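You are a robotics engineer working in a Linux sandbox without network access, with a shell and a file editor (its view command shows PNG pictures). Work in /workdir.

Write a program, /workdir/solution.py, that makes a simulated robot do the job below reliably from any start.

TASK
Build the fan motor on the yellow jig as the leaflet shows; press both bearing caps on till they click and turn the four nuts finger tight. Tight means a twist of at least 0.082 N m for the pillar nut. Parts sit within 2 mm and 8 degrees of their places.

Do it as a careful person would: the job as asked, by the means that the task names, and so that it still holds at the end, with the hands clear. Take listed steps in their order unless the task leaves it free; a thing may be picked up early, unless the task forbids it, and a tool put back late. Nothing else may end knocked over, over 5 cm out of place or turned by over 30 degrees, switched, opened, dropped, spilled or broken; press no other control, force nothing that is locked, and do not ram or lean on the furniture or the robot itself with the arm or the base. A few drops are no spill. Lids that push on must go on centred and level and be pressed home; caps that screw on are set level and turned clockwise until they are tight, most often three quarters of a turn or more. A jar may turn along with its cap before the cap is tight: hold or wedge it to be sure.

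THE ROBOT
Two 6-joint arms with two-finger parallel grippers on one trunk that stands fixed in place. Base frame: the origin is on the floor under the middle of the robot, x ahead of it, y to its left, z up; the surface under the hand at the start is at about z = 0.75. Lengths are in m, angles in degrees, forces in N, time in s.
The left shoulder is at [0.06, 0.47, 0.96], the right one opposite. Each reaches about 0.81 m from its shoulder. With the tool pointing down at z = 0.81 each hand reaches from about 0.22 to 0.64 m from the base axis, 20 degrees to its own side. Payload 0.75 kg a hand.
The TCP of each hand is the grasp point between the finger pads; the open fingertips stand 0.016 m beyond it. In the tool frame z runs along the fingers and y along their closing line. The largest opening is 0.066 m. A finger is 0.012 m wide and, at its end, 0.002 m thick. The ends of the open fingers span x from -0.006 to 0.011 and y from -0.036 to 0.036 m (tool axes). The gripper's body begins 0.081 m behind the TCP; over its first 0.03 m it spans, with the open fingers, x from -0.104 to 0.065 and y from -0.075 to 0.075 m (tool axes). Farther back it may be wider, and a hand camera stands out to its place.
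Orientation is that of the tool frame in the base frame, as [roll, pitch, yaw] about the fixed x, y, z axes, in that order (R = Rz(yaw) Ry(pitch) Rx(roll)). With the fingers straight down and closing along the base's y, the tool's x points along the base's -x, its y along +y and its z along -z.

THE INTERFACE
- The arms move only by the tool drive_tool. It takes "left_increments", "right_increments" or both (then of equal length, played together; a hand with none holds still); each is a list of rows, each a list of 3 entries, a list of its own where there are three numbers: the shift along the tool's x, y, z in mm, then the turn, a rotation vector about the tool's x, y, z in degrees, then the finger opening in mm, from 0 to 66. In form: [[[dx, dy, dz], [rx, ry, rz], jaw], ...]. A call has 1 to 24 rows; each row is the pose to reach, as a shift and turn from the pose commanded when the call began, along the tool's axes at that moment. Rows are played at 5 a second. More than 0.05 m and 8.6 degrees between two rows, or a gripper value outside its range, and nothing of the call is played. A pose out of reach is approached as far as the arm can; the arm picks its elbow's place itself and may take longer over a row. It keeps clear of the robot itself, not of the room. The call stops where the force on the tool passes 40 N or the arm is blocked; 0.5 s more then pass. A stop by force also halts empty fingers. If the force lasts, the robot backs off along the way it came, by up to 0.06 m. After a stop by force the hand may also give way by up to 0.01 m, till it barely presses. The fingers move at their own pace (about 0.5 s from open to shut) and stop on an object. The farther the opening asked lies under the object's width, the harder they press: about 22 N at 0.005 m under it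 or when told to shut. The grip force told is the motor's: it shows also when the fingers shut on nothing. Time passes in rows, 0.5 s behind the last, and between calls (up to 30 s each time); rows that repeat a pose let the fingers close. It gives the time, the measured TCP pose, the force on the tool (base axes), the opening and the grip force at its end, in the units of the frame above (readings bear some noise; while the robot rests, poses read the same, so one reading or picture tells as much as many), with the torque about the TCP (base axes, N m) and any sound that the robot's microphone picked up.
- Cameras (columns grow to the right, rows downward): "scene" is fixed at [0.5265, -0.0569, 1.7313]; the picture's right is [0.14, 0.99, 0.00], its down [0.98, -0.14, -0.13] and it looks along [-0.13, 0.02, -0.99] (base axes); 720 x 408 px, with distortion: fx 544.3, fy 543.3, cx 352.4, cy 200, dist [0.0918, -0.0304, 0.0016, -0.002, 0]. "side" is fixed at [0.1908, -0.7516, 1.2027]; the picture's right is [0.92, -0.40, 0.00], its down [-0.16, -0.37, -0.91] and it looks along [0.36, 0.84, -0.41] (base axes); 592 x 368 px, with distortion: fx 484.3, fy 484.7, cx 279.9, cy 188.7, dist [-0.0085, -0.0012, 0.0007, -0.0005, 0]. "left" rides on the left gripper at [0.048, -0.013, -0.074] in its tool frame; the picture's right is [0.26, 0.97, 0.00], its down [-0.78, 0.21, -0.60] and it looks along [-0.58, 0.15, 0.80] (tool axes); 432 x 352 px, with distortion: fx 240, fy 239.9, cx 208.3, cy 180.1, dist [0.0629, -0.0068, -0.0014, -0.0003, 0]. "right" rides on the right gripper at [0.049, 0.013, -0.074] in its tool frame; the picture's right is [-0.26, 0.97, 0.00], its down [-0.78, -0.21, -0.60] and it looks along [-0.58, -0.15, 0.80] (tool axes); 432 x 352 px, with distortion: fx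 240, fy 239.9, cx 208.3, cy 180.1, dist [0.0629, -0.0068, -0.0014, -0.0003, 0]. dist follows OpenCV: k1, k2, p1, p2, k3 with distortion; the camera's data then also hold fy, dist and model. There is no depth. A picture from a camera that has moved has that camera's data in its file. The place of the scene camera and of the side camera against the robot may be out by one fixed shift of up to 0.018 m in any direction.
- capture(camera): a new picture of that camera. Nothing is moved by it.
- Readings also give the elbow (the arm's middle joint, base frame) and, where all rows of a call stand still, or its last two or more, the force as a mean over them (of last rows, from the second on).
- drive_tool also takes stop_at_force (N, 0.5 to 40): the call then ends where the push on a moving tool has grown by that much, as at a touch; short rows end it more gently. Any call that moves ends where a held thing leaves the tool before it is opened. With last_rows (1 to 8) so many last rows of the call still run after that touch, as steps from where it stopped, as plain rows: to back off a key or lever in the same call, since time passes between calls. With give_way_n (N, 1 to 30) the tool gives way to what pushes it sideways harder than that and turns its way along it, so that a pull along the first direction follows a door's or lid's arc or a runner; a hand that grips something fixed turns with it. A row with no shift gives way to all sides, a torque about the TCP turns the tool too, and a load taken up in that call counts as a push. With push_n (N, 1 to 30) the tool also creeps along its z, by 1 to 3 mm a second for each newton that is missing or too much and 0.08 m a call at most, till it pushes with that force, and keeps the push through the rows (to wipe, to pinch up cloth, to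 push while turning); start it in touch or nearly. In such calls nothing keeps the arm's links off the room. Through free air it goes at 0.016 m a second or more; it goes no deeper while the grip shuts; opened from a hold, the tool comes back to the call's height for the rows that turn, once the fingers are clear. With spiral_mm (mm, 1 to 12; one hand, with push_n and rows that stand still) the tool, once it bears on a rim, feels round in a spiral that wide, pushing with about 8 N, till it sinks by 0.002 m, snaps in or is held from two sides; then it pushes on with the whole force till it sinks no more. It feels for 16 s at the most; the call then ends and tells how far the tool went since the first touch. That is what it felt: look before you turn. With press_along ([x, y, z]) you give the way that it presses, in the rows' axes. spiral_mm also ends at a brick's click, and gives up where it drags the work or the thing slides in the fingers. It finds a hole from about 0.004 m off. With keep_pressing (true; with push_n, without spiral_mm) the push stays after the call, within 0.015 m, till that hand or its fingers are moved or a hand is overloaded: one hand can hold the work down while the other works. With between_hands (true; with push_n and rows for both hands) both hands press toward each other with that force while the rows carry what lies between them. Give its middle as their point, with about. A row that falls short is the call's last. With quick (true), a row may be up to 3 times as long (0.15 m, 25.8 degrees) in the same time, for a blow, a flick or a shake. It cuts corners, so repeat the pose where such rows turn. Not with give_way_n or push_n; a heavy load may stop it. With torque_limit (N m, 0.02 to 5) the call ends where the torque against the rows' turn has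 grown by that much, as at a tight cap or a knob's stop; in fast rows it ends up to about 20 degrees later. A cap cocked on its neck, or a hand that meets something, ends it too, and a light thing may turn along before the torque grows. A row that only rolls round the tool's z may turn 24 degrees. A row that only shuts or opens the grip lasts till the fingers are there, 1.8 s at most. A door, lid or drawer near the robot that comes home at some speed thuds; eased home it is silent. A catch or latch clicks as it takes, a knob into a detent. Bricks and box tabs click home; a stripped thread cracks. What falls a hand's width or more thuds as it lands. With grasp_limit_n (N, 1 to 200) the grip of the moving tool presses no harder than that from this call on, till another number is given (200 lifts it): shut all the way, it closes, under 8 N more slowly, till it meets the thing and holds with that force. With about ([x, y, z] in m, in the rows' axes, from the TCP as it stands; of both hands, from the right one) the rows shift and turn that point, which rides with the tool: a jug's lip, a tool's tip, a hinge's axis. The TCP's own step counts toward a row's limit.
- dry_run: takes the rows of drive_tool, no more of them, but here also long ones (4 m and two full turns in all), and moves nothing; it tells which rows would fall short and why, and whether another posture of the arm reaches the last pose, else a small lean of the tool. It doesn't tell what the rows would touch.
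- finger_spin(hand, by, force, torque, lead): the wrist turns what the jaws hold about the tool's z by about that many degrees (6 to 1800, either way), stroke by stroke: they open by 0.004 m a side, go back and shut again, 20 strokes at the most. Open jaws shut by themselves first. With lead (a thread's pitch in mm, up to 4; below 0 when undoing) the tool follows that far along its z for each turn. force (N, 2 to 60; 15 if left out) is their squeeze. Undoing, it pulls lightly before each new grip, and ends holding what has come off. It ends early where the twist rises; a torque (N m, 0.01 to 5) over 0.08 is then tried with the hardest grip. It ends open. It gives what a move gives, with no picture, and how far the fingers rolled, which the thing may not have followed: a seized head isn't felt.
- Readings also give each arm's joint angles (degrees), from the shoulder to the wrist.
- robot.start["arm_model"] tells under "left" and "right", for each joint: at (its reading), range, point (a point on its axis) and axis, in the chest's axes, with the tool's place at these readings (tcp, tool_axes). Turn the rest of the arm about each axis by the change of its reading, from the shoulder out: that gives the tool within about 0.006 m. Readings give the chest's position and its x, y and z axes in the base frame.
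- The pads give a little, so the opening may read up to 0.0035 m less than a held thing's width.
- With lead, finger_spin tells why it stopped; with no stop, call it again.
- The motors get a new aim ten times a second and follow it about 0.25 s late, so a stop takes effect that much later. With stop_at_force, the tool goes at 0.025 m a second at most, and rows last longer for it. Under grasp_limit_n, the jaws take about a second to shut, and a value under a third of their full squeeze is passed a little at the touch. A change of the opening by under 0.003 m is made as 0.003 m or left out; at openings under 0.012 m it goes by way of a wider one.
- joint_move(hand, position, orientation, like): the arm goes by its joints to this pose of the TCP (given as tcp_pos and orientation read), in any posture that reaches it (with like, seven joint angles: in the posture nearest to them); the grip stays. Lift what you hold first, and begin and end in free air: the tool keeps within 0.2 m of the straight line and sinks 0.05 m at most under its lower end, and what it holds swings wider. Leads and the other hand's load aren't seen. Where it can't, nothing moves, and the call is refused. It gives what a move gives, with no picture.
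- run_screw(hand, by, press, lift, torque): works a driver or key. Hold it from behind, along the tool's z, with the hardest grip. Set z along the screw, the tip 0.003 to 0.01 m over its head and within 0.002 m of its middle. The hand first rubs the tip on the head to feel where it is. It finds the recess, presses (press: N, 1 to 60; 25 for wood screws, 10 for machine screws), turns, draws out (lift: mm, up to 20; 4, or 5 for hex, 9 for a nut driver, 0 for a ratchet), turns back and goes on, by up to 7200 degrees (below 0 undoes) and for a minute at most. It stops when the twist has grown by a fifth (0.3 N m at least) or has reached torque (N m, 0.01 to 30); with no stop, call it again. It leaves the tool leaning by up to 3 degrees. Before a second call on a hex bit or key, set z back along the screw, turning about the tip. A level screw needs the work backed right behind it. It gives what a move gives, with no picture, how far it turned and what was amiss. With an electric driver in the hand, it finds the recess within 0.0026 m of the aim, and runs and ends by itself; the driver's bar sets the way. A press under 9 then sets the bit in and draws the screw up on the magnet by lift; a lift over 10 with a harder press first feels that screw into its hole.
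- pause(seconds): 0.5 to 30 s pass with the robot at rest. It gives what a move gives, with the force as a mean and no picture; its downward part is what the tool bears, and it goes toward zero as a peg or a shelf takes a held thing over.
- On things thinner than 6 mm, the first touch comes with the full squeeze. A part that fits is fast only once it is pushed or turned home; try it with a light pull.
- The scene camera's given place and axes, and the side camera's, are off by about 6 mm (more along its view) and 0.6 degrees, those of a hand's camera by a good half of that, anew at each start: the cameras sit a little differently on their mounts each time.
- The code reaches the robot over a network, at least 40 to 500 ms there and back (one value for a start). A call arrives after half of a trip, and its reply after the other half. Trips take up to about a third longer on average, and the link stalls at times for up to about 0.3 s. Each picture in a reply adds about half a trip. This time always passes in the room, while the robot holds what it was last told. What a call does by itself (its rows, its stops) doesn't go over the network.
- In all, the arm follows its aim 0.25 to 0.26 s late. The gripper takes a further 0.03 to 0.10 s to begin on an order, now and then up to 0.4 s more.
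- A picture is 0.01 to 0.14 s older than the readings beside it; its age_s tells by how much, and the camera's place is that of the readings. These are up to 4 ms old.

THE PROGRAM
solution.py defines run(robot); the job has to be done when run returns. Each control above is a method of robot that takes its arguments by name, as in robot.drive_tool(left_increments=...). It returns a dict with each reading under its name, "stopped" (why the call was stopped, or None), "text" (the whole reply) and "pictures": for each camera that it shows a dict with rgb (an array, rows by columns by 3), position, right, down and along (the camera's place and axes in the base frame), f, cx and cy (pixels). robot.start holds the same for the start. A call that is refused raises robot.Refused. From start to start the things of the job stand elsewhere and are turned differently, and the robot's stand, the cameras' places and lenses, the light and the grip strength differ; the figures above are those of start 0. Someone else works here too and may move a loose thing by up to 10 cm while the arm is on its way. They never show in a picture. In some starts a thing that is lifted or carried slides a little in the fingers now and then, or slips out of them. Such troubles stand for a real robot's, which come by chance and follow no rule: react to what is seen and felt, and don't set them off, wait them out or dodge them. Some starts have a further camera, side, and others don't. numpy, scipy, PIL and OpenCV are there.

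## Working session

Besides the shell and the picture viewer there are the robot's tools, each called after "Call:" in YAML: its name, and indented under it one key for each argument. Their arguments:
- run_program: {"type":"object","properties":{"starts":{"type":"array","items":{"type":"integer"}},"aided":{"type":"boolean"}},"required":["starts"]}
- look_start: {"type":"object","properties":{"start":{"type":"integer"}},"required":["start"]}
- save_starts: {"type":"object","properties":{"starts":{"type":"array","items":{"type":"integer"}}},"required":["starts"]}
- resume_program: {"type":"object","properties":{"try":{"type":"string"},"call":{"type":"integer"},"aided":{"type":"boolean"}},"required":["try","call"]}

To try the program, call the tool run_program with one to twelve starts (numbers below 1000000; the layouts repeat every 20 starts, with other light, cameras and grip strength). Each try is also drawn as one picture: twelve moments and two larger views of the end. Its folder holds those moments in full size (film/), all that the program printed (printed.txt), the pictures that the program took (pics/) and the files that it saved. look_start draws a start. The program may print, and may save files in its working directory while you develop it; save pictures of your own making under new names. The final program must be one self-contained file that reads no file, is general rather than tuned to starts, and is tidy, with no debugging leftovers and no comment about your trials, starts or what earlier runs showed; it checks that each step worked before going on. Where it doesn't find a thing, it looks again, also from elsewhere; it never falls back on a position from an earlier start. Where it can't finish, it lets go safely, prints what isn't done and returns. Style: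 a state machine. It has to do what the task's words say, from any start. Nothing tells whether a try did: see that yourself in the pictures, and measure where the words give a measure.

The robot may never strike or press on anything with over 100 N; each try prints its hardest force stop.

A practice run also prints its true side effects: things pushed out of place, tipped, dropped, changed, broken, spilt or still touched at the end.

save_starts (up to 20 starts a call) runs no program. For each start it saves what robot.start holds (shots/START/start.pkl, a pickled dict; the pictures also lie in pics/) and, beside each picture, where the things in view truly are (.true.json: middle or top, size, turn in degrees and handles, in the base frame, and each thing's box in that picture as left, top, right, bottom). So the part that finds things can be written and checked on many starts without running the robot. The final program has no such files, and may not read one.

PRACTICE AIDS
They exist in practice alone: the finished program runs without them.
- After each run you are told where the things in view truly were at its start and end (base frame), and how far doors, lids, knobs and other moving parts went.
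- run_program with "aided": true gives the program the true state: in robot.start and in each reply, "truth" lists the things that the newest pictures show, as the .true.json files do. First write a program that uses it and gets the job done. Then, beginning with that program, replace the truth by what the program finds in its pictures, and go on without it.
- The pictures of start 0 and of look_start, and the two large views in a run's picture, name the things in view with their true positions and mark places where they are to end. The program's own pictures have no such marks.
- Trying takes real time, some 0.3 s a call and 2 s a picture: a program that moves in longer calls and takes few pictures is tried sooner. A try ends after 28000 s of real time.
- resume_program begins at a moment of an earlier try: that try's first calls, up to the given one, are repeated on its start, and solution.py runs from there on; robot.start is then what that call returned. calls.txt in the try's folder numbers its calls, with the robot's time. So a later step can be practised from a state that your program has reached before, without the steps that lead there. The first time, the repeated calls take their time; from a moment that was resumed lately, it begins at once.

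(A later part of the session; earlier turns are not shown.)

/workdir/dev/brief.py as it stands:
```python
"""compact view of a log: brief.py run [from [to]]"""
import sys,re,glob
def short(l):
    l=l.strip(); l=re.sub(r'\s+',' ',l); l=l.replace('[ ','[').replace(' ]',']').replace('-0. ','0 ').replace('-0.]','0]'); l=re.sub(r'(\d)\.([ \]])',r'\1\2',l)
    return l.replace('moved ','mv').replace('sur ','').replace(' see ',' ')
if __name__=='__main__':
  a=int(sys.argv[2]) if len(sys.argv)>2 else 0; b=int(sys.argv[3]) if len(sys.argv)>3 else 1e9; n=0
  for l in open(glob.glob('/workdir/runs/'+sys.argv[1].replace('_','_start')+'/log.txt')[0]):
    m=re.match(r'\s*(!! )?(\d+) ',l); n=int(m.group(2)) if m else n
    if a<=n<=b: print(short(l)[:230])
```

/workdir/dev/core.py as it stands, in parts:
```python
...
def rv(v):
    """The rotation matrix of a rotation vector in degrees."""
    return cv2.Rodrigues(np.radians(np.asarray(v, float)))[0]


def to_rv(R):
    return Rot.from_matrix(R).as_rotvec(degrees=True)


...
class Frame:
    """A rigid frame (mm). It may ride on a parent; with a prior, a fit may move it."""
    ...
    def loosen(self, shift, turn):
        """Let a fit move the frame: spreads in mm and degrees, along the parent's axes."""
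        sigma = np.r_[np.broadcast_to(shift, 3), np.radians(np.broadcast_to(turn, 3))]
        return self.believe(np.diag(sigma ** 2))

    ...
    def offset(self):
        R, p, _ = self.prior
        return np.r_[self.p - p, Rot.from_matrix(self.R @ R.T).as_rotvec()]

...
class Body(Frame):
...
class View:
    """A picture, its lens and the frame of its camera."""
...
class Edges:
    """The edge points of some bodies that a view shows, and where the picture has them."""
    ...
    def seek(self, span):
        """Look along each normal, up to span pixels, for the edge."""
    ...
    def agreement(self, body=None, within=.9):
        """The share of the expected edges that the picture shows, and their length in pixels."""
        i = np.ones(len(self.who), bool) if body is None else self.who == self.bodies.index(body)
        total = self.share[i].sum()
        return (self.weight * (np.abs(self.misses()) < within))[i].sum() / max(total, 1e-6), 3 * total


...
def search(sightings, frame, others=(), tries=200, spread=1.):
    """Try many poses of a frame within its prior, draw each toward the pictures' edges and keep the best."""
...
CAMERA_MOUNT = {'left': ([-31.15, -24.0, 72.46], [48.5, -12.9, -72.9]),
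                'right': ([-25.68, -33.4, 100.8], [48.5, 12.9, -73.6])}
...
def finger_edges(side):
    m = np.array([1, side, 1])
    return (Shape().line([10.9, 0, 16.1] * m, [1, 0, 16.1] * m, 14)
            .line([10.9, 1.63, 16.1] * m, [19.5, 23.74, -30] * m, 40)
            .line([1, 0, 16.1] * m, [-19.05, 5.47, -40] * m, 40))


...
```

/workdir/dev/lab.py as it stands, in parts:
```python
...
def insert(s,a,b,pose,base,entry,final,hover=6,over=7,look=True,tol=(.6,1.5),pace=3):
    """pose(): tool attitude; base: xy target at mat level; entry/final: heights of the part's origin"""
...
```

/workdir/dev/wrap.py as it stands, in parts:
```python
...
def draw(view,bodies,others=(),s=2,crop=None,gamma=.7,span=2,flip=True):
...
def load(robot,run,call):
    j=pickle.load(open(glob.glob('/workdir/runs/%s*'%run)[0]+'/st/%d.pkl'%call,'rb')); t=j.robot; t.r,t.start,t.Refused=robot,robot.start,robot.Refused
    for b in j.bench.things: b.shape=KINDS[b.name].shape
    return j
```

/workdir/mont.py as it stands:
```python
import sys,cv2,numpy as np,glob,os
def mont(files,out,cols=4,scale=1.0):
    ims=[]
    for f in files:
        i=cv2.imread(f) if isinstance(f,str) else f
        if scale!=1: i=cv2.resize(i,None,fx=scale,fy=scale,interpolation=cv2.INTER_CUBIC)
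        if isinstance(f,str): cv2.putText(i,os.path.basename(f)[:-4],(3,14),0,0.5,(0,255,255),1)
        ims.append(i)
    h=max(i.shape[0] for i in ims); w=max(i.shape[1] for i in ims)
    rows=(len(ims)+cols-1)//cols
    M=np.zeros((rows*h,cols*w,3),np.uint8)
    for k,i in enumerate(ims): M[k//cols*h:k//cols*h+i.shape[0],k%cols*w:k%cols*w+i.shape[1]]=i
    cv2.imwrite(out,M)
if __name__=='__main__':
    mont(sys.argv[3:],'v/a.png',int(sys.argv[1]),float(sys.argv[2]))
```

```bash
cd /workdir; python3 dev/brief.py 054_133 0 330 | cut -c1-220
```

```text
0 t=0 SURVEY 0 rear bell
11 l 0.86/630 [1.6 -1.3 1.2] 0.2 r 0.81/490 [-2.2 0.3 0.1] 0.1
15 l 0.75/1654 [2.5 1.7 -1.2] 0.7 r 0.78/888 [-0.4 -1.7 -2.3] 0.6
map [521.16 -62.89 754.77] -1.4 [537.82 -61.13 754.77] [112.2 304.92] missing [] [('felt', 450, -330), ('rear bell', 479, 73), ('front bell', 473, -197), ('cap', 510, -298), ('armature', 602, 161), ('felt', 462, 208), ('
15 t=26 CHOOSE 0 rear bell
plan 1.00 left [479.23 73.45 754.77] 22 -1 0 [368 0 746.77]
15 t=26 PICK 0 rear bell
17 l 0.74/2209 [-0.3 -4.5 -0.5] 0.4 | rear bell 0.80 0.41 1232 mv[-0.2 0.3 0.5] [0 0 0] at [-42.2 136.6 0.5] [0 0 -2]
20 settle l 3 [-0.18 -0.68 0.37]
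23 l 0.49/2103 [0.2 0.1 0] 0.1 | rear bell 0.41 0.30 1200 mv[0.9 1.6 -1.4] [3 1 1] at [-44.2 135.7 30.7] [-2 1 -4]
24 l 0.69/2115 [0.1 -0.1 0.4] 0.0 | rear bell 0.74 0.26 1196 mv[0.3 3.2 -0.3] [0 0 0] at [-42.9 136.9 30.9] [0 0 -2]
24 t=42 HAND_OVER 0 rear bell
26 l 0.70/2044 [-0.6 0.7 -0.5] 0.1 | rear bell 0.77 0.27 1194 mv[0.2 0 -0.2] [0 0 0] at [-155.4 63.6 1.1] [0 0 0]
27 release at -7.1 low 21.5 [-3.9 7.2 9.8]
31 l 0.74/2167 [-0.1 -0.1 0] 0.1 | rear bell 0.86 0.54 975 mv[0.3 0.1 -0.3] [0 0 0] at [-153.8 61.9 -7.4] [0 0 0]
31 t=54 CHOOSE 0 rear bell
plan 1.00 right [367.35 -0.94 747.37] 22 0 -1 None
31 t=54 PICK 0 rear bell
34 r 0.79/2551 [0.3 0.4 0.3] 0.1 | rear bell 0.86 0.33 1216 mv[0.4 -0.4 0] [0 0 0] at [-153.4 61.6 -7.4] [0 0 0]
37 settle r 3 [-0.59 0.05 -0.09]
40 r 0.79/2295 [0 -0.1 0.2] 0.0 | rear bell 0.83 0.35 1200 mv[0.2 0 0] [0 0 0] at [-152.9 64.3 25.3] [1 0 0]
40 t=71 FIT 0 rear bell
44 l 0.68/2167 [1.5 6.4 -2.8] 0.9 r 0.75/2577 [0 -0.5 0] 0.1 | rear bell 0.79 0.16 1456 mv[-0.1 -0.1 0.2] [0 0 0] at [0.7 -0.8 111.4] [0 0 -1]
46 settle r 2 [-0.42 0.34 -0.52]
48 l 0.69/2170 [0 0.1 0] 0.1 r 0.75/2572 [0.1 0.1 -0.1] 0.0 | rear bell 0.77 0.18 1456 mv[0 0 0] [0 0 0] at [-0.5 0.5 98.5] [0 0 -1]
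49 sink 10.2 [-0.6 -0.31 -11.95] F [-2.3 -3.4 -0.5]
50 release at 24.8 low 21.5 [-0.6 0 7.2]
53 t=95 CHECK 0 rear bell
55 l 0.66/2024 [0.1 0.1 0.2] 0.1 r 0.81/2672 [-0.2 -0.1 0.2] 0.1 | rear bell 0.78 0.19 1263 mv[-0.1 -0.4 0.4] [0 0 0] at [-0.1 -0.4 24.2] [0 0 -1]
55 t=95 NEXT 0 rear bell
>>> step 1 is done: rear bell
55 t=95 CHOOSE 1 bush
plan 0.26 left [461.06 154.3 754.77] 37 -5 -51 None
55 t=95 PICK 1 bush
58 l 0.70/1044 [-0.2 -2.1 -0.5] 0.3 | bush 0.54 0.22 181 mv[-0.1 0.4 0] [0 0 0] at [-60.2 217.6 0] [0 0 0]
63 settle l 5 [0.07 0.34 0.22]
66 l 0.64/1079 [0.2 0 0.3] 0.0 | bush 0.36 0.14 150 mv[-0.9 0.1 -0.6] [0 3 0] at [-59.3 218 30.8] [0 3 0]
67 l 0.70/1077 [0 0 0] 0.0 | bush 0.66 0.10 152 mv[1.5 2.3 -3.5] [1 4 -1] at [-62.7 220.6 31.8] [-1 4 0]
67 t=112 FIT 1 bush
71 l 0.70/2321 [-1.9 0.7 -1] 0.5 r 0.78/1991 [-1.1 0.1 0] 0.4 | bush 0.49 0.11 216 mv[-0.4 0.1 0.6] [0 0 0] at [-2.7 -0.7 110.6] [0 0 -46]
80 settle l 9 [-0.63 -0.78 0.05]
82 l 0.69/2112 [0.4 -0.5 0.6] 0.2 r 0.74/1597 [0.1 0.1 0.2] 0.1 | bush 0.48 0.10 145 mv[0.2 0.1 0.3] [0 0 0] at [-0.5 -1.4 31.5] [-1 0 -46]
84 settle l 2 [-0.3 -0.24 -0.12]
86 l 0.70/2007 [0 0.2 -0.1] 0.0 r 0.74/1616 [0 0 0] 0.0 | bush 0.38 0.13 136 mv[0 0 -0.1] [0 0 0] at [-0.5 -0.1 31.5] [-1 0 -47]
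88 l 0.71/1970 [0 0 -0.1] 0.0 r 0.74/1607 [-0.1 0 0] 0.0 | bush 0.58 0.19 131 mv[-1.8 0.5 1.1] [-1 -6 1] at [1.1 -1.3 31.4] [-2 -6 -47]
96 settle l 8 [1.14 -2 7.86]
98 l 0.71/2342 [-0.1 0.1 0.6] 0.1 r 0.70/1668 [-0.4 0.1 0.1] 0.0 | bush 0.56 0.24 177 mv[-0.1 0.1 0.2] [0 0 0] at [1 -2.5 40.2] [0 -1 -47]
99 sink 14.7 [1.18 -4.39 1.76] F [-19 20.6 20]
100 wiggled 42.0 -> 31.5 [7.9 -11.4 -2.6]
109 settle l 8 [-2.14 -2.22 0.28]
111 l 0.52/2207 [0.1 1.2 0.1] 0.1 r 0.59/1627 [0.2 0.6 0.5] 0.1 | bush 0.54 0.19 175 mv[-0.1 0 0] [0 0 0] at [-2.4 -1.2 32.2] [0 0 -47]
119 settle l 8 [-1.68 -1.88 -0.44]
121 l 0.52/2226 [-0.1 0.2 0] 0.1 r 0.61/1612 [0 0.2 -0.1] 0.1 | bush 0.54 0.16 175 mv[0 0.1 0] [0 0 0] at [-1.9 -2.3 31.6] [1 0 -47]
129 settle l 8 [-1.82 -1.45 -0.27]
131 l 0.54/2219 [-0.2 -0.3 -0.1] 0.1 r 0.61/1618 [0 0 -0.3] 0.1 | bush 0.53 0.16 169 mv[-0.1 0.1 0.1] [0 0 0] at [-1.8 -2.1 31.4] [1 0 -47]
132 sink 5.9 [1.05 -0.51 -0.05] F [-15.5 14.9 9.2]
133 wiggled 31.4 -> 31.3 [7.3 -10.6 -1.2]
142 settle l 8 [-1.97 -1.02 -0.52]
144 l 0.51/2192 [0 -0.4 0.1] 0.1 r 0.59/1610 [-0.2 0.1 -0.2] 0.0 | bush 0.52 0.17 169 mv[0.2 0 -0.3] [0 0 0] at [-2.3 -1.5 31.5] [1 -1 -47]
152 settle l 8 [-1.77 -1.31 -0.31]
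154 l 0.50/2194 [-0.1 -0.1 -0.1] 0.0 r 0.62/1608 [-0.1 0.1 -0.1] 0.0 | bush 0.52 0.17 170 mv[0.2 0 -0.3] [0 0 0] at [-2.1 -1.6 31.7] [2 0 -47]
162 settle l 8 [-1 -2.35 3.14]
164 l 0.50/2340 [0 0 -0.2] 0.0 r 0.61/1629 [-0.2 0.1 -0.1] 0.0 | bush 0.49 0.19 217 mv[-0.3 0 0.7] [0 0 0] at [-0.8 -3.5 34.9] [1 -1 -47]
165 sink 9.4 [-0.59 -0.32 -4.64] F [6.7 -10.7 1]
166 wiggled 30.3 -> 30.6 [7.9 -12.2 -2.3]
>>> fit, step 2: the bush does not go on
167 t=218 RECOVER 1 bush
167 t=218 FIT 1 bush
170 l 0.63/2088 [0.2 0.2 -0.1] 0.2 r 0.65/2012 [0 -0.1 -0.3] 0.0 | bush 0.61 0.17 195 mv[0.1 0.1 0] [0 1 0] at [11.5 8 120.3] [2 0 -45]
179 settle l 9 [-1.19 -1.22 0.34]
181 l 0.53/2258 [0 -0.8 0.1] 0.2 r 0.63/1616 [-0.1 0.1 0] 0.0 | bush 0.50 0.16 194 mv[-0.1 0 0] [0 0 0] at [-1.5 -2.2 32.3] [2 0 -47]
189 settle l 8 [-1.51 -1.62 -1.01]
191 l 0.51/2191 [-0.2 0 -0.1] 0.1 r 0.65/1613 [-0.1 0 0] 0.0 | bush 0.48 0.17 169 mv[0.2 0 -0.3] [0 0 0] at [-2.3 -1.6 31.5] [2 0 -47]
199 settle l 8 [-1.47 -1.57 0.72]
201 l 0.52/2240 [0.1 -0.1 0.2] 0.0 r 0.65/1615 [-0.1 -0.1 -0.1] 0.0 | bush 0.48 0.19 192 mv[-0.1 0 0.1] [0 0 0] at [-1.8 -1.8 32.3] [2 0 -47]
202 sink 6.8 [1.17 -0.98 -0.89] F [-8.3 5.3 4.5]
203 wiggled 31.4 -> 30.5 [7.1 -11.4 -0.3]
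212 settle l 8 [-1.42 -1.67 -0.17]
214 l 0.54/2235 [-0.2 -0.1 -0.1] 0.0 r 0.65/1604 [-0.1 0 0] 0.0 | bush 0.51 0.16 173 mv[-0.1 0.1 0.2] [0 0 0] at [-1.7 -2 31.9] [2 -1 -47]
222 settle l 8 [-1.4 -1.63 -0.3]
224 l 0.51/2189 [0 0.1 -0.1] 0.1 r 0.64/1617 [-0.1 0 0] 0.0 | bush 0.48 0.17 165 mv[0 -0.1 -0.1] [0 0 0] at [-2.1 -1.6 31.7] [2 -1 -47]
232 settle l 8 [-1.21 -1.4 0.23]
234 l 0.53/2222 [0 0.1 0.2] 0.0 r 0.65/1614 [-0.1 0 0] 0.0 | bush 0.54 0.19 174 mv[0 -0.1 0.1] [0 0 0] at [-1.9 -1.8 32] [2 -1 -47]
235 sink 6.5 [1.68 -1.39 -0.72] F [-4.1 2.4 5.4]
236 wiggled 31.3 -> 30.4 [7.1 -11.5 -2.7]
245 settle l 8 [-1.16 -1.48 0.32]
247 l 0.51/2257 [-0.3 -0.1 0] 0.0 r 0.65/1615 [-0.1 0 0] 0.0 | bush 0.46 0.16 180 mv[0.2 0.1 -0.1] [0 0 0] at [-1.8 -1.8 32.3] [2 -1 -47]
255 settle l 8 [-1.47 -1.43 0.31]
257 l 0.53/2245 [-0.1 0 -0.1] 0.1 r 0.65/1612 [-0.1 0 0] 0.0 | bush 0.49 0.19 177 mv[0.1 0 -0.1] [0 0 0] at [-1.9 -1.6 32.2] [2 -1 -47]
265 settle l 8 [-1.65 -1.22 -0.31]
267 l 0.54/2231 [-0.4 -0.2 0.2] 0.0 r 0.65/1608 [-0.1 0 0] 0.0 | bush 0.55 0.17 167 mv[0.1 0 -0.1] [0 0 0] at [-2 -1.7 31.7] [2 -1 -47]
268 sink 6.2 [1.21 -1.12 -0.68] F [-10.5 7.7 6.1]
269 wiggled 31.1 -> 30.9 [8.5 -11.6 -3]
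>>> fit, step 2: the bush does not go on
270 t=322 RECOVER 1 bush
270 t=322 FIT 1 bush
273 l 0.64/2043 [0.1 0.4 -0.1] 0.2 r 0.66/1960 [0 0 -0.1] 0.0 | bush 0.60 0.17 194 mv[0.3 0 -0.1] [0 1 0] at [11.1 8.1 121.7] [2 -1 -45]
282 settle l 9 [-0.61 -1.5 1.09]
284 l 0.52/2276 [0.2 -0.3 0.7] 0.1 r 0.64/1622 [-0.1 0 0] 0.0 | bush 0.49 0.19 197 mv[-0.1 -0.2 -0.2] [0 0 0] at [-1.1 -2.5 33.5] [2 -1 -47]
292 settle l 8 [-1.13 -1.02 1.16]
294 l 0.48/2218 [-0.1 0 -0.4] 0.1 r 0.65/1607 [-0.1 0 0] 0.0 | bush 0.50 0.14 149 mv[1.8 0.1 1.1] [0 0 0] at [-2.2 -0.8 30.7] [2 -1 -46]
302 settle l 8 [-1.87 -0.5 -0.73]
304 l 0.51/2262 [0.1 -0.2 0.4] 0.1 r 0.66/1607 [-0.1 -0.1 0] 0.0 | bush 0.49 0.14 151 mv[-0.1 0.1 0.3] [0 0 0] at [-2.1 -1.3 30.9] [2 0 -47]
305 sink 5.4 [0.98 -1.33 0.42] F [6.3 -10.7 -1.6]
306 wiggled 31.3 -> 30.8 [5.6 -8.8 -1.6]
316 settle l 9 [-1.19 -0.94 -0.98]
318 l 0.53/2233 [-0.1 1.1 -0.3] 0.1 r 0.67/1605 [-0.1 0.3 0.4] 0.0 | bush 0.50 0.13 145 mv[-0.2 -0.1 0.3] [0 1 0] at [-1.9 -0.8 30.5] [2 0 -47]
326 settle l 8 [-0.99 -0.06 -1.37]
328 l 0.51/2227 [-0.2 -0.1 0.2] 0.1 r 0.66/1605 [0 0.1 0] 0.0 | bush 0.50 0.13 148 mv[0.1 0 -0.1] [0 0 0] at [-1.8 -0.7 30.3] [2 0 -47]
```

```bash
cd /workdir; grep -E '^(7[0-9]|8[0-9]|9[0-9]|10[0-9]) ' runs/054_start133/trace.txt | cut -c1-160; python3 mont.py 2 0.55 runs/054_start133/see/{0066,0067,0082,0086,0088,0098,0111,0121}.jpg
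```

```text
72 drive l 9 126.5 [520.2 -62.3 815. ] [49.2, 59.8, 0.0, 48.0, -0.3, 32.1, -5.9] [-1.1, 1.0, 1.7] -0.02 0.0136
73 joint l 0 127.3 [521.4 -62.  812.7] [48.8, 60.2, 0.0, 47.6, 1.6, 32.2, -7.8] [-8.4, 6.5, 1.8] 0.02 0.0136
74 joint l 0 128.2 [521.2 -63.9 807.1] [49.2, 60.9, 0.0, 47.5, -0.3, 31.2, -6.0] [1.8, -1.1, 2.0] 0.0 0.0136
75 joint l 0 129.1 [522.9 -62.2 818. ] [48.7, 59.8, 0.0, 47.5, 1.7, 32.2, -8.3] [1.8, -2.7, -2.2] -0.02 0.0136
76 joint l 0 130.0 [520.4 -63.2 806.5] [49.3, 60.6, 0.0, 48.3, -0.7, 30.5, -5.4] [1.2, -0.7, 2.5] -0.01 0.0136
77 joint l 0 130.9 [521.6 -61.7 815.4] [48.7, 60.0, 0.0, 47.5, 2.2, 32.5, -9.0] [-0.8, -0.2, -2.8] -0.03 0.0136
78 joint l 0 131.8 [520.8 -61.9 805.7] [49.1, 60.5, 0.0, 48.5, -0.3, 30.4, -5.9] [1.4, -0.3, 1.9] 0.0 0.0136
79 joint l 0 132.7 [522.2 -62.  816.4] [48.6, 59.8, 0.0, 47.9, 2.6, 31.8, -9.4] [0.3, -1.0, -3.2] -0.04 0.0136
80 joint l 0 133.6 [520.7 -63.2 806.3] [49.2, 60.7, 0.0, 48.3, -0.3, 30.3, -5.8] [1.5, -1.4, 1.3] 0.02 0.0136
83 joint l 0 135.2 [522.2 -61.3 817.2] [48.6, 59.7, 0.0, 47.8, 2.5, 32.3, -9.3] [0.1, -0.1, -2.3] 0.01 0.0136
84 joint l 0 136.1 [520.6 -62.3 805.9] [49.1, 60.6, 0.0, 48.2, 0.0, 30.9, -6.3] [0.3, -0.7, 1.0] 0.01 0.0136
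89 joint l 0 138.7 [519.7 -61.7 812.4] [48.7, 64.2, 0.0, 37.4, 2.2, 44.0, -7.6] [-7.5, 7.6, 0.4] -0.01 0.0136
90 joint l 0 139.6 [519.7 -63.1 805.8] [49.0, 66.4, 0.0, 33.7, 1.1, 46.5, -6.6] [-7.6, 8.5, 1.4] 0.03 0.0136
91 joint l 0 140.5 [521.8 -62.6 818.5] [48.6, 64.4, 0.0, 35.8, 2.1, 45.3, -7.5] [8.4, -9.0, -0.8] -0.02 0.0136
92 joint l 0 141.4 [519.9 -63.2 806.7] [48.9, 65.9, 0.0, 34.7, 1.5, 45.6, -7.0] [-7.1, 8.7, 0.5] 0.0 0.0136
93 joint l 0 142.3 [521.8 -62.2 818.1] [48.6, 64.1, 0.0, 36.4, 2.5, 44.7, -7.9] [7.6, -10.2, -2.1] -0.04 0.0136
94 joint l 0 143.2 [520.2 -63.5 808.8] [48.9, 65.9, 0.0, 34.4, 1.4, 45.9, -7.3] [-7.9, 7.7, 2.2] 0.04 0.0136
95 joint l 0 144.1 [521.4 -62.1 817.8] [48.5, 64.0, 0.0, 36.7, 2.7, 44.6, -8.2] [8.2, -9.9, -3.0] -0.01 0.0136
96 joint l 0 145.0 [522.1 -63.8 814.4] [48.8, 65.5, 0.0, 34.3, 1.4, 45.9, -7.1] [-12.7, 14.7, 8.3] -0.26 0.0133
99 drive l 5 147.4 [523.5 -68.1 816.2] [49.5, 67.6, 0.0, 29.7, -1.3, 48.3, -4.5] [-19.0, 20.6, 20.0] -0.05 0.0133
100 drive l 22 152.4 [519.5 -65.4 805.6] [49.2, 66.2, 0.0, 34.5, 1.0, 45.1, -6.4] [7.9, -11.4, -2.6] -0.03 0.0136
101 drive l 5 154.1 [519.6 -62.5 814.2] [49.0, 65.4, 0.0, 34.2, 0.9, 47.0, -6.3] [0.6, -0.4, -2.4] 0.01 0.0136
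102 joint l 0 155.0 [520.6 -63.2 817.5] [48.8, 64.1, 0.0, 36.7, 2.2, 44.5, -7.4] [8.2, -10.0, -2.0] -0.01 0.0136
103 joint l 0 155.9 [518.7 -63.9 805.7] [49.2, 66.2, 0.0, 34.2, 0.8, 46.2, -6.0] [-8.2, 7.1, 2.9] 0.02 0.0136
104 joint l 0 156.8 [520.  -63.7 816.7] [48.7, 64.4, 0.0, 36.1, 2.5, 44.9, -8.0] [7.3, -8.8, -2.0] 0.04 0.0136
105 joint l 0 157.7 [518.7 -64.4 805.7] [49.1, 66.2, 0.0, 34.3, 1.1, 45.9, -6.7] [-7.6, 7.9, 2.1] 0.03 0.0136
106 joint l 0 158.6 [520.1 -63.1 817.2] [48.7, 64.2, 0.0, 36.4, 2.5, 44.9, -8.1] [8.2, -9.4, -1.7] -0.03 0.0136
107 joint l 0 159.5 [518.6 -63.9 806.2] [49.1, 66.0, 0.0, 34.7, 1.1, 45.6, -6.9] [-10.7, 6.8, 2.4] -0.05 0.0136
108 joint l 0 160.4 [519.8 -63.4 816.2] [48.7, 64.4, 0.0, 36.2, 2.6, 44.9, -8.3] [7.0, -9.4, -4.0] 0.01 0.0136
109 joint l 0 161.3 [518.9 -64.4 806.4] [49.1, 66.1, 0.0, 34.3, 1.4, 46.0, -7.4] [-5.8, 6.5, 1.4] 0.06 0.0136
```

View /workdir/v/a.png

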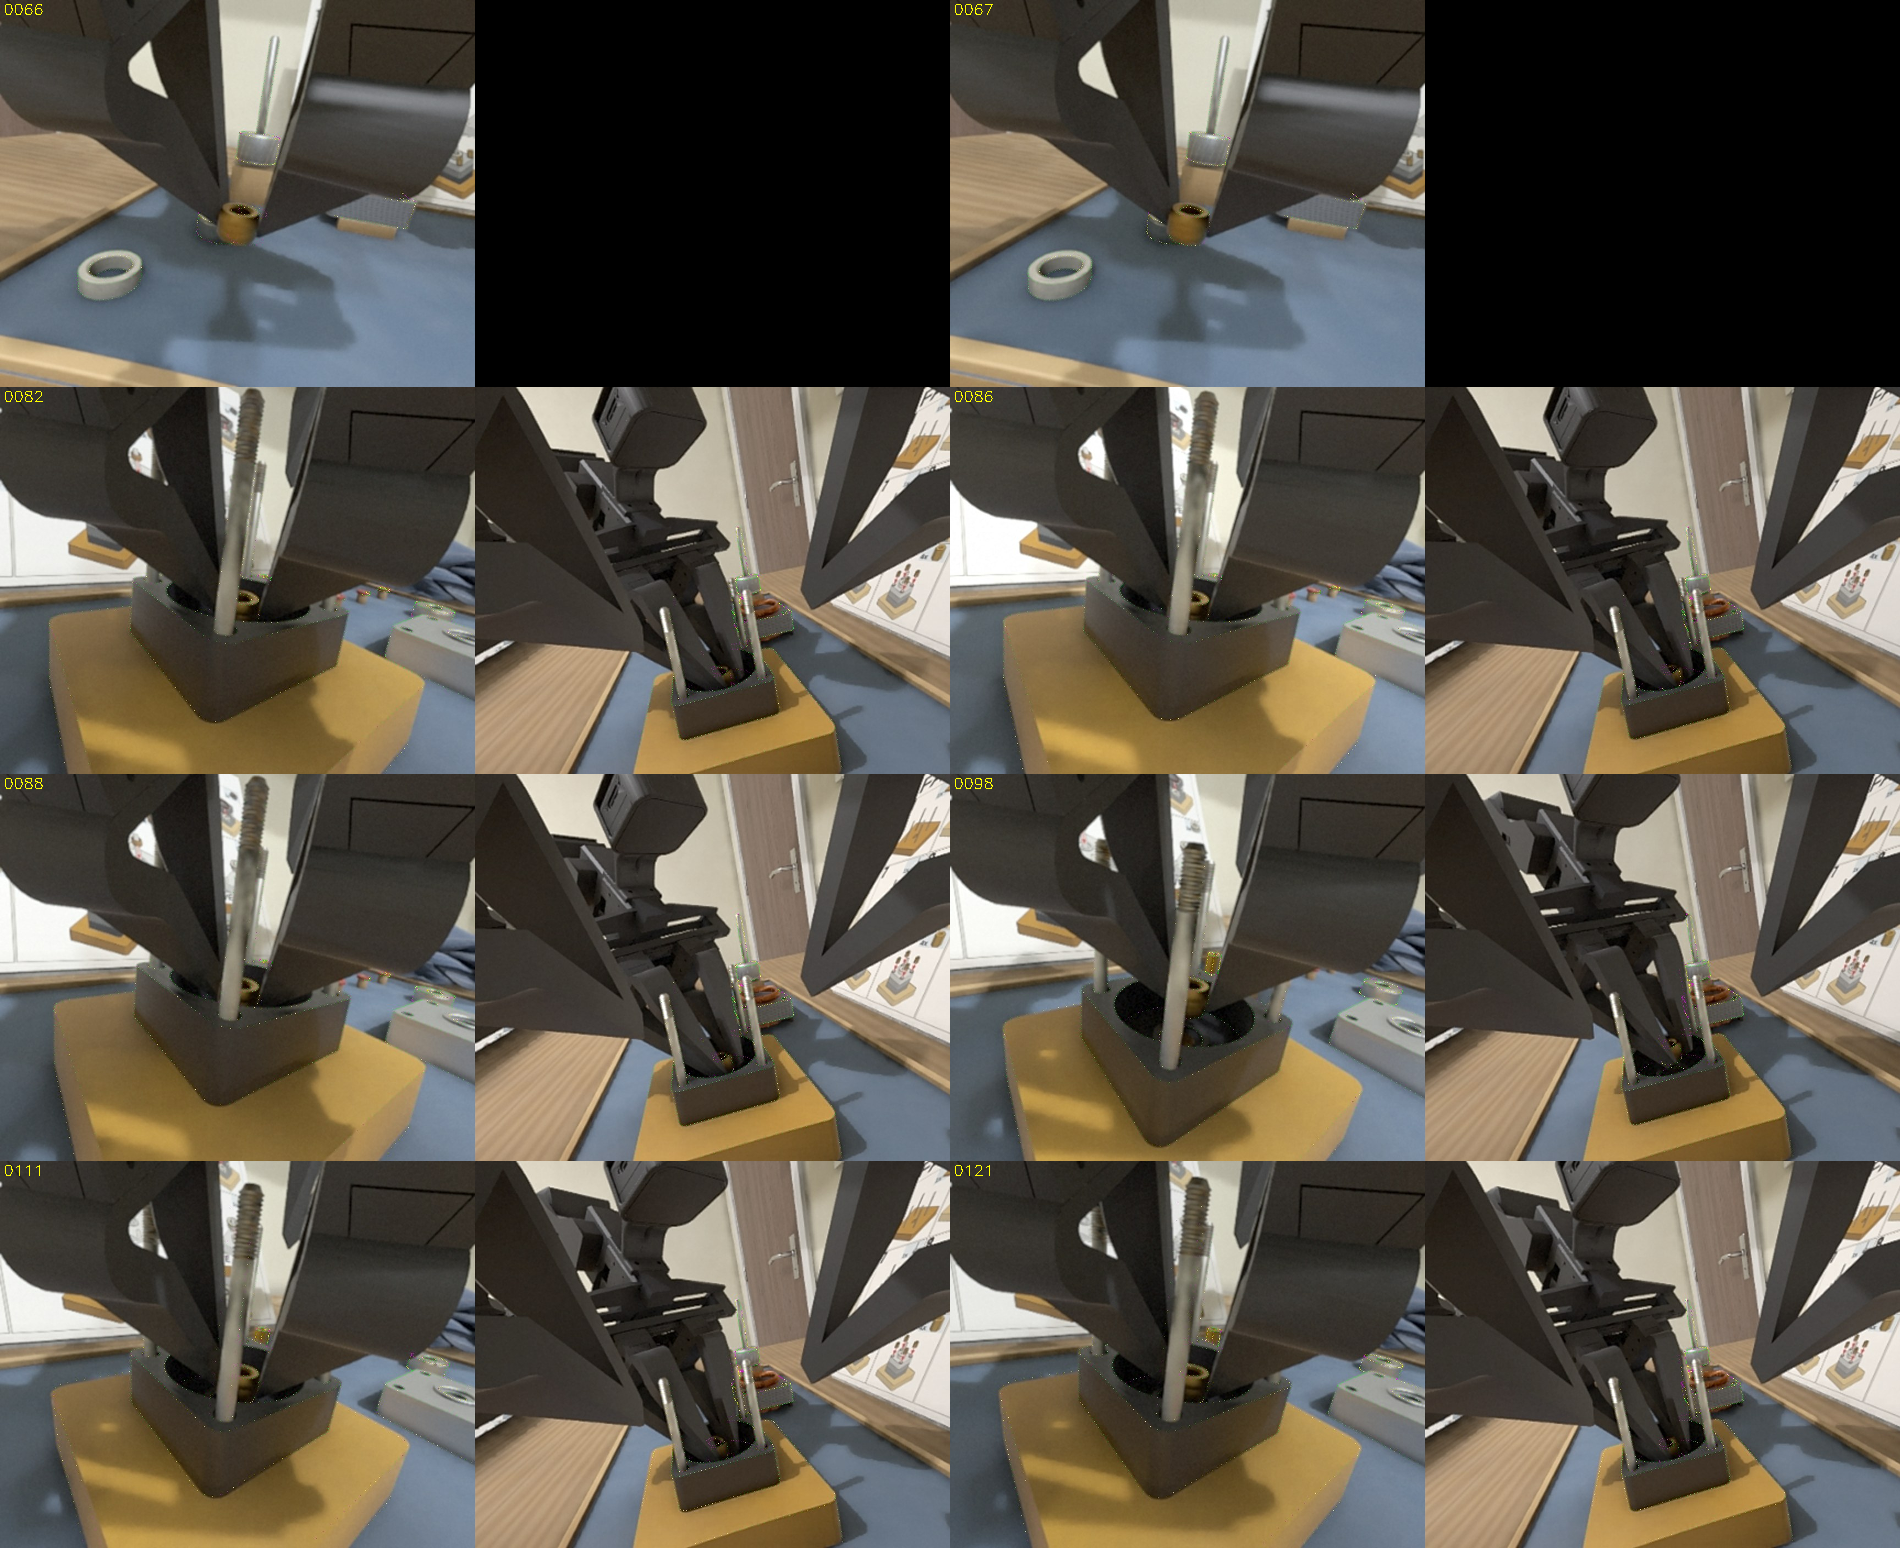

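```bash
cd /workdir; cat dev/rp.py; cat > /tmp/m.py <<'E'
import sys,glob,pickle
sys.path.insert(0,'/workdir/dev')
from wrap import *
for d in sorted(glob.glob('/workdir/runs/05[014]_start*')):
    f=sorted(glob.glob(d+'/st/*.pkl'),key=lambda f:int(f.split('/')[-1][:-4]))
    if not f: continue
    try: j=pickle.load(open(f[0],'rb'))
    except Exception as e: print(d,e); continue
    print(d[-12:],*[(a.name[0],a.mount.p.round(1),to_rv(a.mount.R@rv(CAMERA_MOUNT[a.name][0]).T).round(2)) for a in j.arms])
E
python3 /tmp/m.py
```

```text
"""offline replay of pictures"""
import sys,pickle,re,json,glob; sys.path.insert(0,'/workdir/dev')
from wrap import *
import wrap as W
W.log=print
def pics(d):
    calls=[l.split() for l in open(d+'/calls.txt')]
    caps=[int(c[0]) for c in calls if c[-1]=='capture']; F=[f for f in sorted(glob.glob(d+'/pics/*.json')) if '/000_' not in f]
    return dict(zip(caps,F)) if len(caps)==len(F) else dict(zip(caps[::-1],F[::-1]))
def load(f):
    p=json.load(open(f)); p['rgb']=cv2.imread(f[:-4]+'png')[...,::-1].copy(); return p
class Rep:
    Refused=RuntimeError
    def __init__(s,d,n): s.P=pics(d); s.n=n; s.clock=0
    def capture(s,camera):
        s.n+=1; assert camera in s.P[s.n],(s.n,s.P[s.n]); p=load(s.P[s.n]); a=s.job.arms[camera=='right']
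        R=camera_axes(p)@rv(CAMERA_MOUNT[camera][0]).T; a.q=a.inverse(R,np.array(p['position'])*1000-R@CAMERA_MOUNT[camera][1])
        return {'pictures':{camera:p}}
def job(run,st,n):
    d=glob.glob('/workdir/runs/'+run+'*')[0]; j=pickle.load(open(d+'/st/%d.pkl'%st,'rb')); r=Rep(d,n); r.job=j; j.robot=r; j.keep=False
    for a in j.arms: a.robot=r
    for b in j.bench.things: b.shape=KINDS[b.name].shape
    return j
050_start110 ('l', array([ 51.5, -15.1, -71.9]), array([0.08, 0.09, 0.14])) ('r', array([ 51.1,  14.9, -78. ]), array([-0.47,  0.08, -0.25]))
050_start111 ('l', array([ 51.8, -12.3, -77.4]), array([-0.  ,  0.12,  0.23])) ('r', array([ 56.4,  16. , -79.7]), array([ 0.05, -0.09, -0.35]))
050_start112 ('l', array([ 52.1, -12.1, -76.3]), array([ 0.29,  0.23, -0.25])) ('r', array([ 49.7,   7.5, -70.1]), array([-0.12, -0.3 ,  0.5 ]))
050_start113 ('l', array([ 50.8, -14.6, -75.4]), array([0.03, 0.14, 0.23])) ('r', array([ 53.5,  10.5, -74. ]), array([-0.15,  0.03,  0.1 ]))
050_start114 ('l', array([ 51.4,  -9.7, -73.2]), array([-0.45,  0.44, -0.01])) ('r', array([ 55.7,  12. , -78.3]), array([ 0.09, -0.04, -0.21]))
050_start115 ('l', array([ 45.8,  -8.8, -70.9]), array([-0.23,  0.11, -0.15])) ('r', array([ 48.5,  13.9, -76.5]), array([ 0.18,  0.13, -0.31]))
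050_start116 ('l', array([ 52.8, -15.9, -77.1]), array([ 0.32, -0.13,  0.1 ])) ('r', array([ 46.7,  11.2, -69. ]), array([ 0.24, -0.11, -0.22]))
050_start117 ('l', array([ 51.3, -14.1, -76.4]), array([-0.13,  0.36,  0.  ])) ('r', array([ 48.8,  10.1, -68.3]), array([ 0.19, -0.16,  0.22]))
050_start118 ('l', array([ 49.4, -13.2, -78.9]), array([-0.33, -0.02, -0.07])) ('r', array([ 48. ,  13.2, -72.3]), array([ 0.19, -0.13,  0.03]))
051_start122 ('l', array([ 52. , -13.3, -75.7]), array([-0.26,  0.12, -0.25])) ('r', array([ 54.7,  16.7, -74.8]), array([-0.1 , -0.06, -0.39]))
051_start123 ('l', array([ 49.4, -12.1, -72.6]), array([-0.  ,  0.57, -0.25])) ('r', array([ 53.6,  17.1, -73.6]), array([ 0.16,  0.2 , -0.24]))
051_start124 ('l', array([ 45.3, -13.2, -71.4]), array([ 0.05, -0.25, -0.36])) ('r', array([ 52.5,  10.4, -74.6]), array([-0.11, -0.05, -0.05]))
051_start125 ('l', array([ 43.9, -15.8, -67.4]), array([ 0.12,  0.14, -0.15])) ('r', array([ 47.1,  14.5, -72.7]), array([-0.33, -0.21,  0.2 ]))
051_start126 ('l', array([ 49. , -11.7, -74.1]), array([-0.19, -0.03,  0.01])) ('r', array([ 49. ,  13.4, -69.1]), array([ 0.03, -0.06, -0.13]))
051_start127 ('l', array([ 51.1, -13.6, -71.3]), array([-0.08, -0.04, -0.19])) ('r', array([ 51.2,  16.8, -69.3]), array([ 0.33, -0.12,  0.11]))
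051_start128 ('l', array([ 56.3, -12.9, -75. ]), array([ 0.19,  0.1 , -0.03])) ('r', array([ 51.2,  10.9, -70.4]), array([0.05, 0.19, 0.16]))
051_start129 ('l', array([ 52.4, -11.7, -72.9]), array([-0.13,  0.56, -0.19])) ('r', array([ 52.3,  11.1, -74.2]), array([ 0.11,  0.11, -0.01]))
051_start130 ('l', array([ 54.8, -11.5, -76.4]), array([ 0.18,  0.27, -0.02])) ('r', array([ 49.9,  12.8, -73.4]), array([0.05, 0.14, 0.11]))
051_start131 ('l', array([ 51.5, -12.6, -71.4]), array([-0.46,  0.15,  0.19])) ('r', array([ 48.5,   9.7, -70. ]), array([-0.49,  0.26, -0.04]))
054_start122 ('l', array([ 52. , -13.3, -75.7]), array([-0.26,  0.12, -0.25])) ('r', array([ 54.7,  16.7, -74.8]), array([-0.1 , -0.06, -0.39]))
054_start126 ('l', array([ 49. , -11.7, -74.1]), array([-0.19, -0.03,  0.01])) ('r', array([ 49. ,  13.4, -69.1]), array([ 0.03, -0.06, -0.13]))
054_start129 ('l', array([ 52.4, -11.7, -72.9]), array([-0.13,  0.56, -0.19])) ('r', array([ 52.3,  11.1, -74.2]), array([ 0.11,  0.11, -0.01]))
054_start132 ('l', array([ 54.9, -12.1, -70.6]), array([-0.04,  0.05,  0.05])) ('r', array([ 49.2,  10.7, -72.8]), array([ 0.02, -0.14, -0.08]))
054_start133 ('l', array([ 55.1, -10.3, -71.4]), array([0.2 , 0.01, 1.44])) ('r', array([ 52.6,  15.3, -77.5]), array([-0.05, -0.1 , -0.1 ]))
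054_start134 ('l', array([ 52. ,  -9.5, -72.6]), array([-0.23, -0.12,  0.02])) ('r', array([ 50.4,  14.9, -77.1]), array([-0.35, -0.11,  0.06]))
054_start135 ('l', array([ 51.7, -15.7, -74.4]), array([-0.01,  0.23, -0.27])) ('r', array([ 50.1,  12.8, -76.4]), array([ 0.09, -0.12,  0.12]))
054_start136 ('l', array([ 52.2, -16.9, -74.7]), array([-0.4 ,  0.03,  0.28])) ('r', array([ 49.2,  13.7, -69. ]), array([ 0.09, -0.22,  0.03]))
054_start137 ('l', array([ 50.6, -11.4, -72.8]), array([-0.12,  0.07, -0.21])) ('r', array([ 54. ,   9. , -74.6]), array([-0.03,  0.25, -0.05]))
054_start138 ('l', array([ 52.2, -13.1, -72.9]), array([ 0.04,  0.11, -0.32])) ('r', array([ 52.4,  12.1, -72.4]), array([-0.1 ,  0.01, -0.21]))
054_start139 ('l', array([ 50.3, -13. , -74.5]), array([0.16, 0.28, 0.17])) ('r', array([ 45.9,  11.9, -69.4]), array([-0.07,  0.28, -0.35]))
054_start140 ('l', array([ 49.4, -12.5, -70.5]), array([-0.2 ,  0.13, -0.12])) ('r', array([ 47.6,  12.7, -70.7]), array([-0.01,  0.02, -0.24]))
```

```bash
cd /workdir; ls runs/054_start133/pics | head -5; cat > /tmp/m2.py <<'E'
import sys,glob,pickle
sys.path.insert(0,'/workdir/dev')
from rp import *
ims=[]
for r in ('054_start133','054_start134'):
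    d='/workdir/runs/'+r
    j=pickle.load(open(d+'/st/15.pkl','rb')); a=j.arms[0]
    import os
    f=sorted(glob.glob(d+'/pics/*left.json'))[0]; print(f)
    pic=load(f)
    v=View(pic,a.mount); B=[Body(finger_edges(s), p=(0, s * 66 / 2, 0)) for s in (1, -1)]
    print(Edges(v,B).seek(1.5).agreement())
    ims.append(draw(v,B,s=3))
cv2.imwrite('/workdir/v/a.png',np.hstack(ims))
E
python3 /tmp/m2.py
```

```text
000_left.json
000_left.png
000_right.json
000_right.png
000_scene.json
/workdir/runs/054_start133/pics/000_left.json
(np.float64(0.8590605642586888), np.float64(577.3849525218295))
/workdir/runs/054_start134/pics/000_left.json
(np.float64(0.968540800392991), np.float64(574.6889758286778))
```

View /workdir/v/a.png

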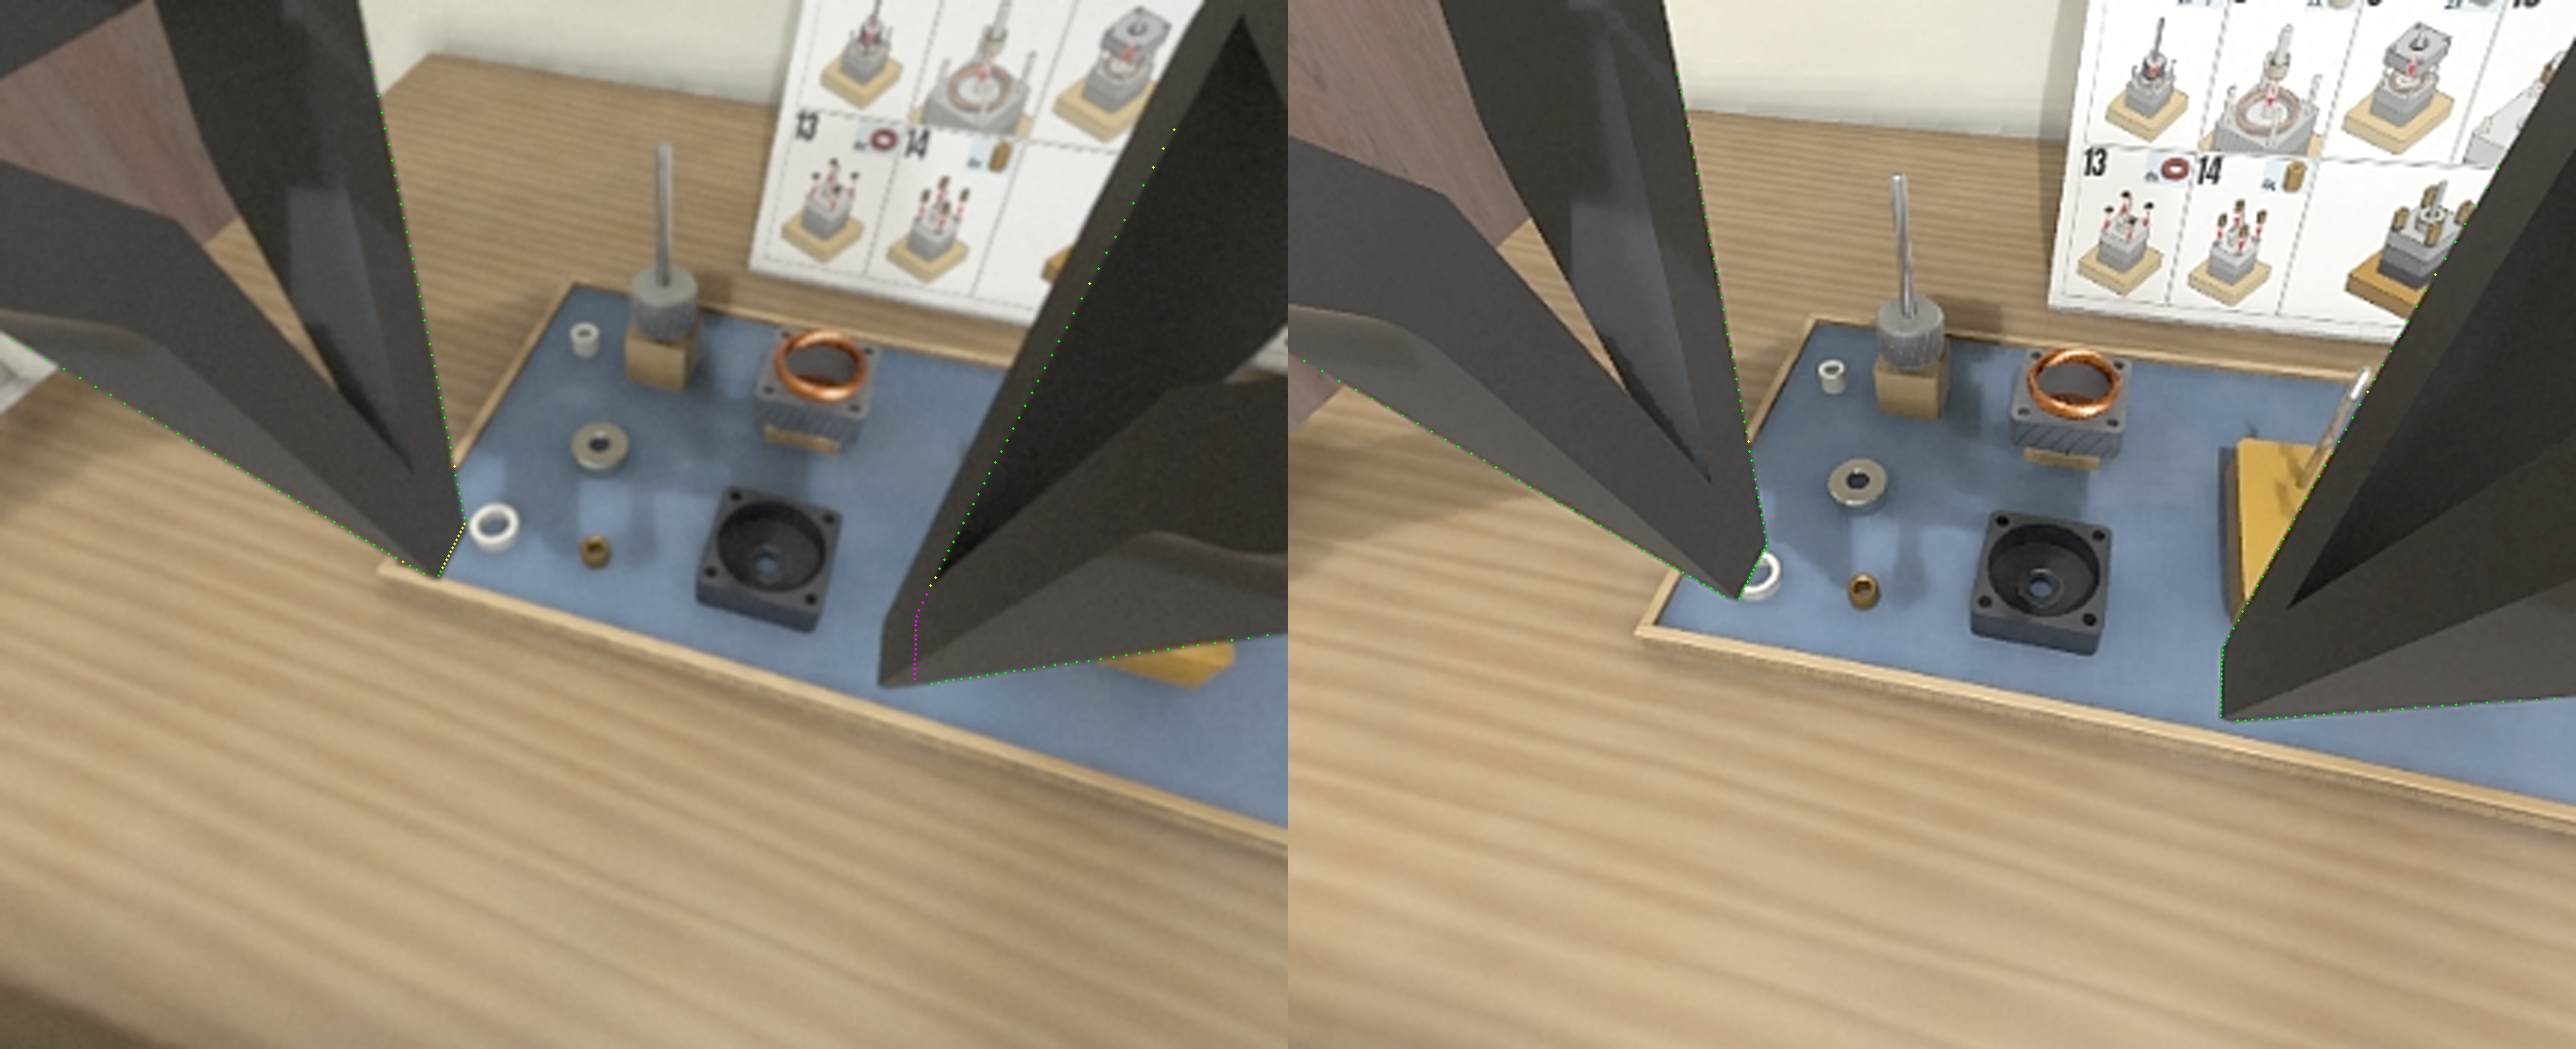

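```bash
cd /workdir; cat > dev/mounts.py <<'E'
import sys,glob,pickle,time
sys.path.insert(0,'/workdir/dev')
from rp import *
F={}
for f in sorted(glob.glob('/workdir/runs/*/pics/000_left.json')+glob.glob('/workdir/runs/*/pics/000_right.json')):
    st=f.split('_start')[1].split('/')[0]; run=f.split('/')[3][:3]
    if st+f[-10:] not in F: F[st+f[-10:]]=f
print(len(F))
def old(name,pic,tries=200,spread=1.,mean=None):
    camera = Frame(rv(CAMERA_MOUNT[name][0]), mean or CAMERA_MOUNT[name][1]).loosen(4, .35)
    s = [(View(pic, camera), [Body(finger_edges(s), p=(0, s * 66 / 2, 0)) for s in (1, -1)])]
    search(s, camera,tries=tries,spread=spread); e=fit(s, [camera], spans=(4, 3, 2, 1.5))[0]
    d=camera.offset(); return e.agreement()[0], d@camera.prior[2]@d, camera.p, np.degrees(d[3:])
if __name__=='__main__':
  A={'left':[],'right':[]}
  for k,f in F.items():
    name='left' if 'left' in k else 'right'; pic=load(f)
    a=old(name,pic); t=time.time(); b=old(name,pic,1500); t=time.time()-t
    A[name].append(np.r_[b[2],b[3],b[0]])
    if a[0]<.92 or b[0]<.92 or np.abs(a[2]-b[2]).max()>.3: print(f[14:32],name,np.round(a[:2],2),a[2].round(1),np.round(b[:2],2),b[2].round(1),round(t,2))
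  for n in A: print(n,np.mean(A[n],0),np.std(A[n],0),np.min(A[n],0)[-1])
E
python3 dev/mounts.py
```

```text
124
044_start41/pics/0 right [0.92 2.04] [ 52.5   9.  -73.1] [0.92 2.04] [ 52.5   9.  -73.1] 0.33
048_start103/pics/ right [0.91 1.54] [ 50.2  11.6 -71.5] [0.91 1.54] [ 50.2  11.6 -71.5] 0.28
048_start108/pics/ right [0.92 4.9 ] [ 53.9  10.5 -78.3] [0.92 4.9 ] [ 53.9  10.5 -78.3] 0.28
050_start113/pics/ right [0.89 2.24] [ 53.6  10.5 -74.2] [0.89 2.24] [ 53.6  10.5 -74.2] 0.32
050_start117/pics/ left [0.91 2.66] [ 51.4 -14.1 -76.6] [0.91 2.66] [ 51.4 -14.1 -76.6] 0.29
054_start133/pics/ left [ 0.86 20.54] [ 55.1 -10.3 -71.3] [0.97 6.68] [ 57.  -14.7 -78.1] 0.28
left [ 50.79 -13.09 -73.55  -0.06   0.08  -0.03   0.97] [2.68 1.8  2.97 0.18 0.17 0.18 0.01] 0.9072410476651713
right [ 50.6   12.33 -72.99  -0.06   0.02  -0.08   0.94] [2.77 2.05 3.42 0.18 0.17 0.21 0.02] 0.8946298786033282
```

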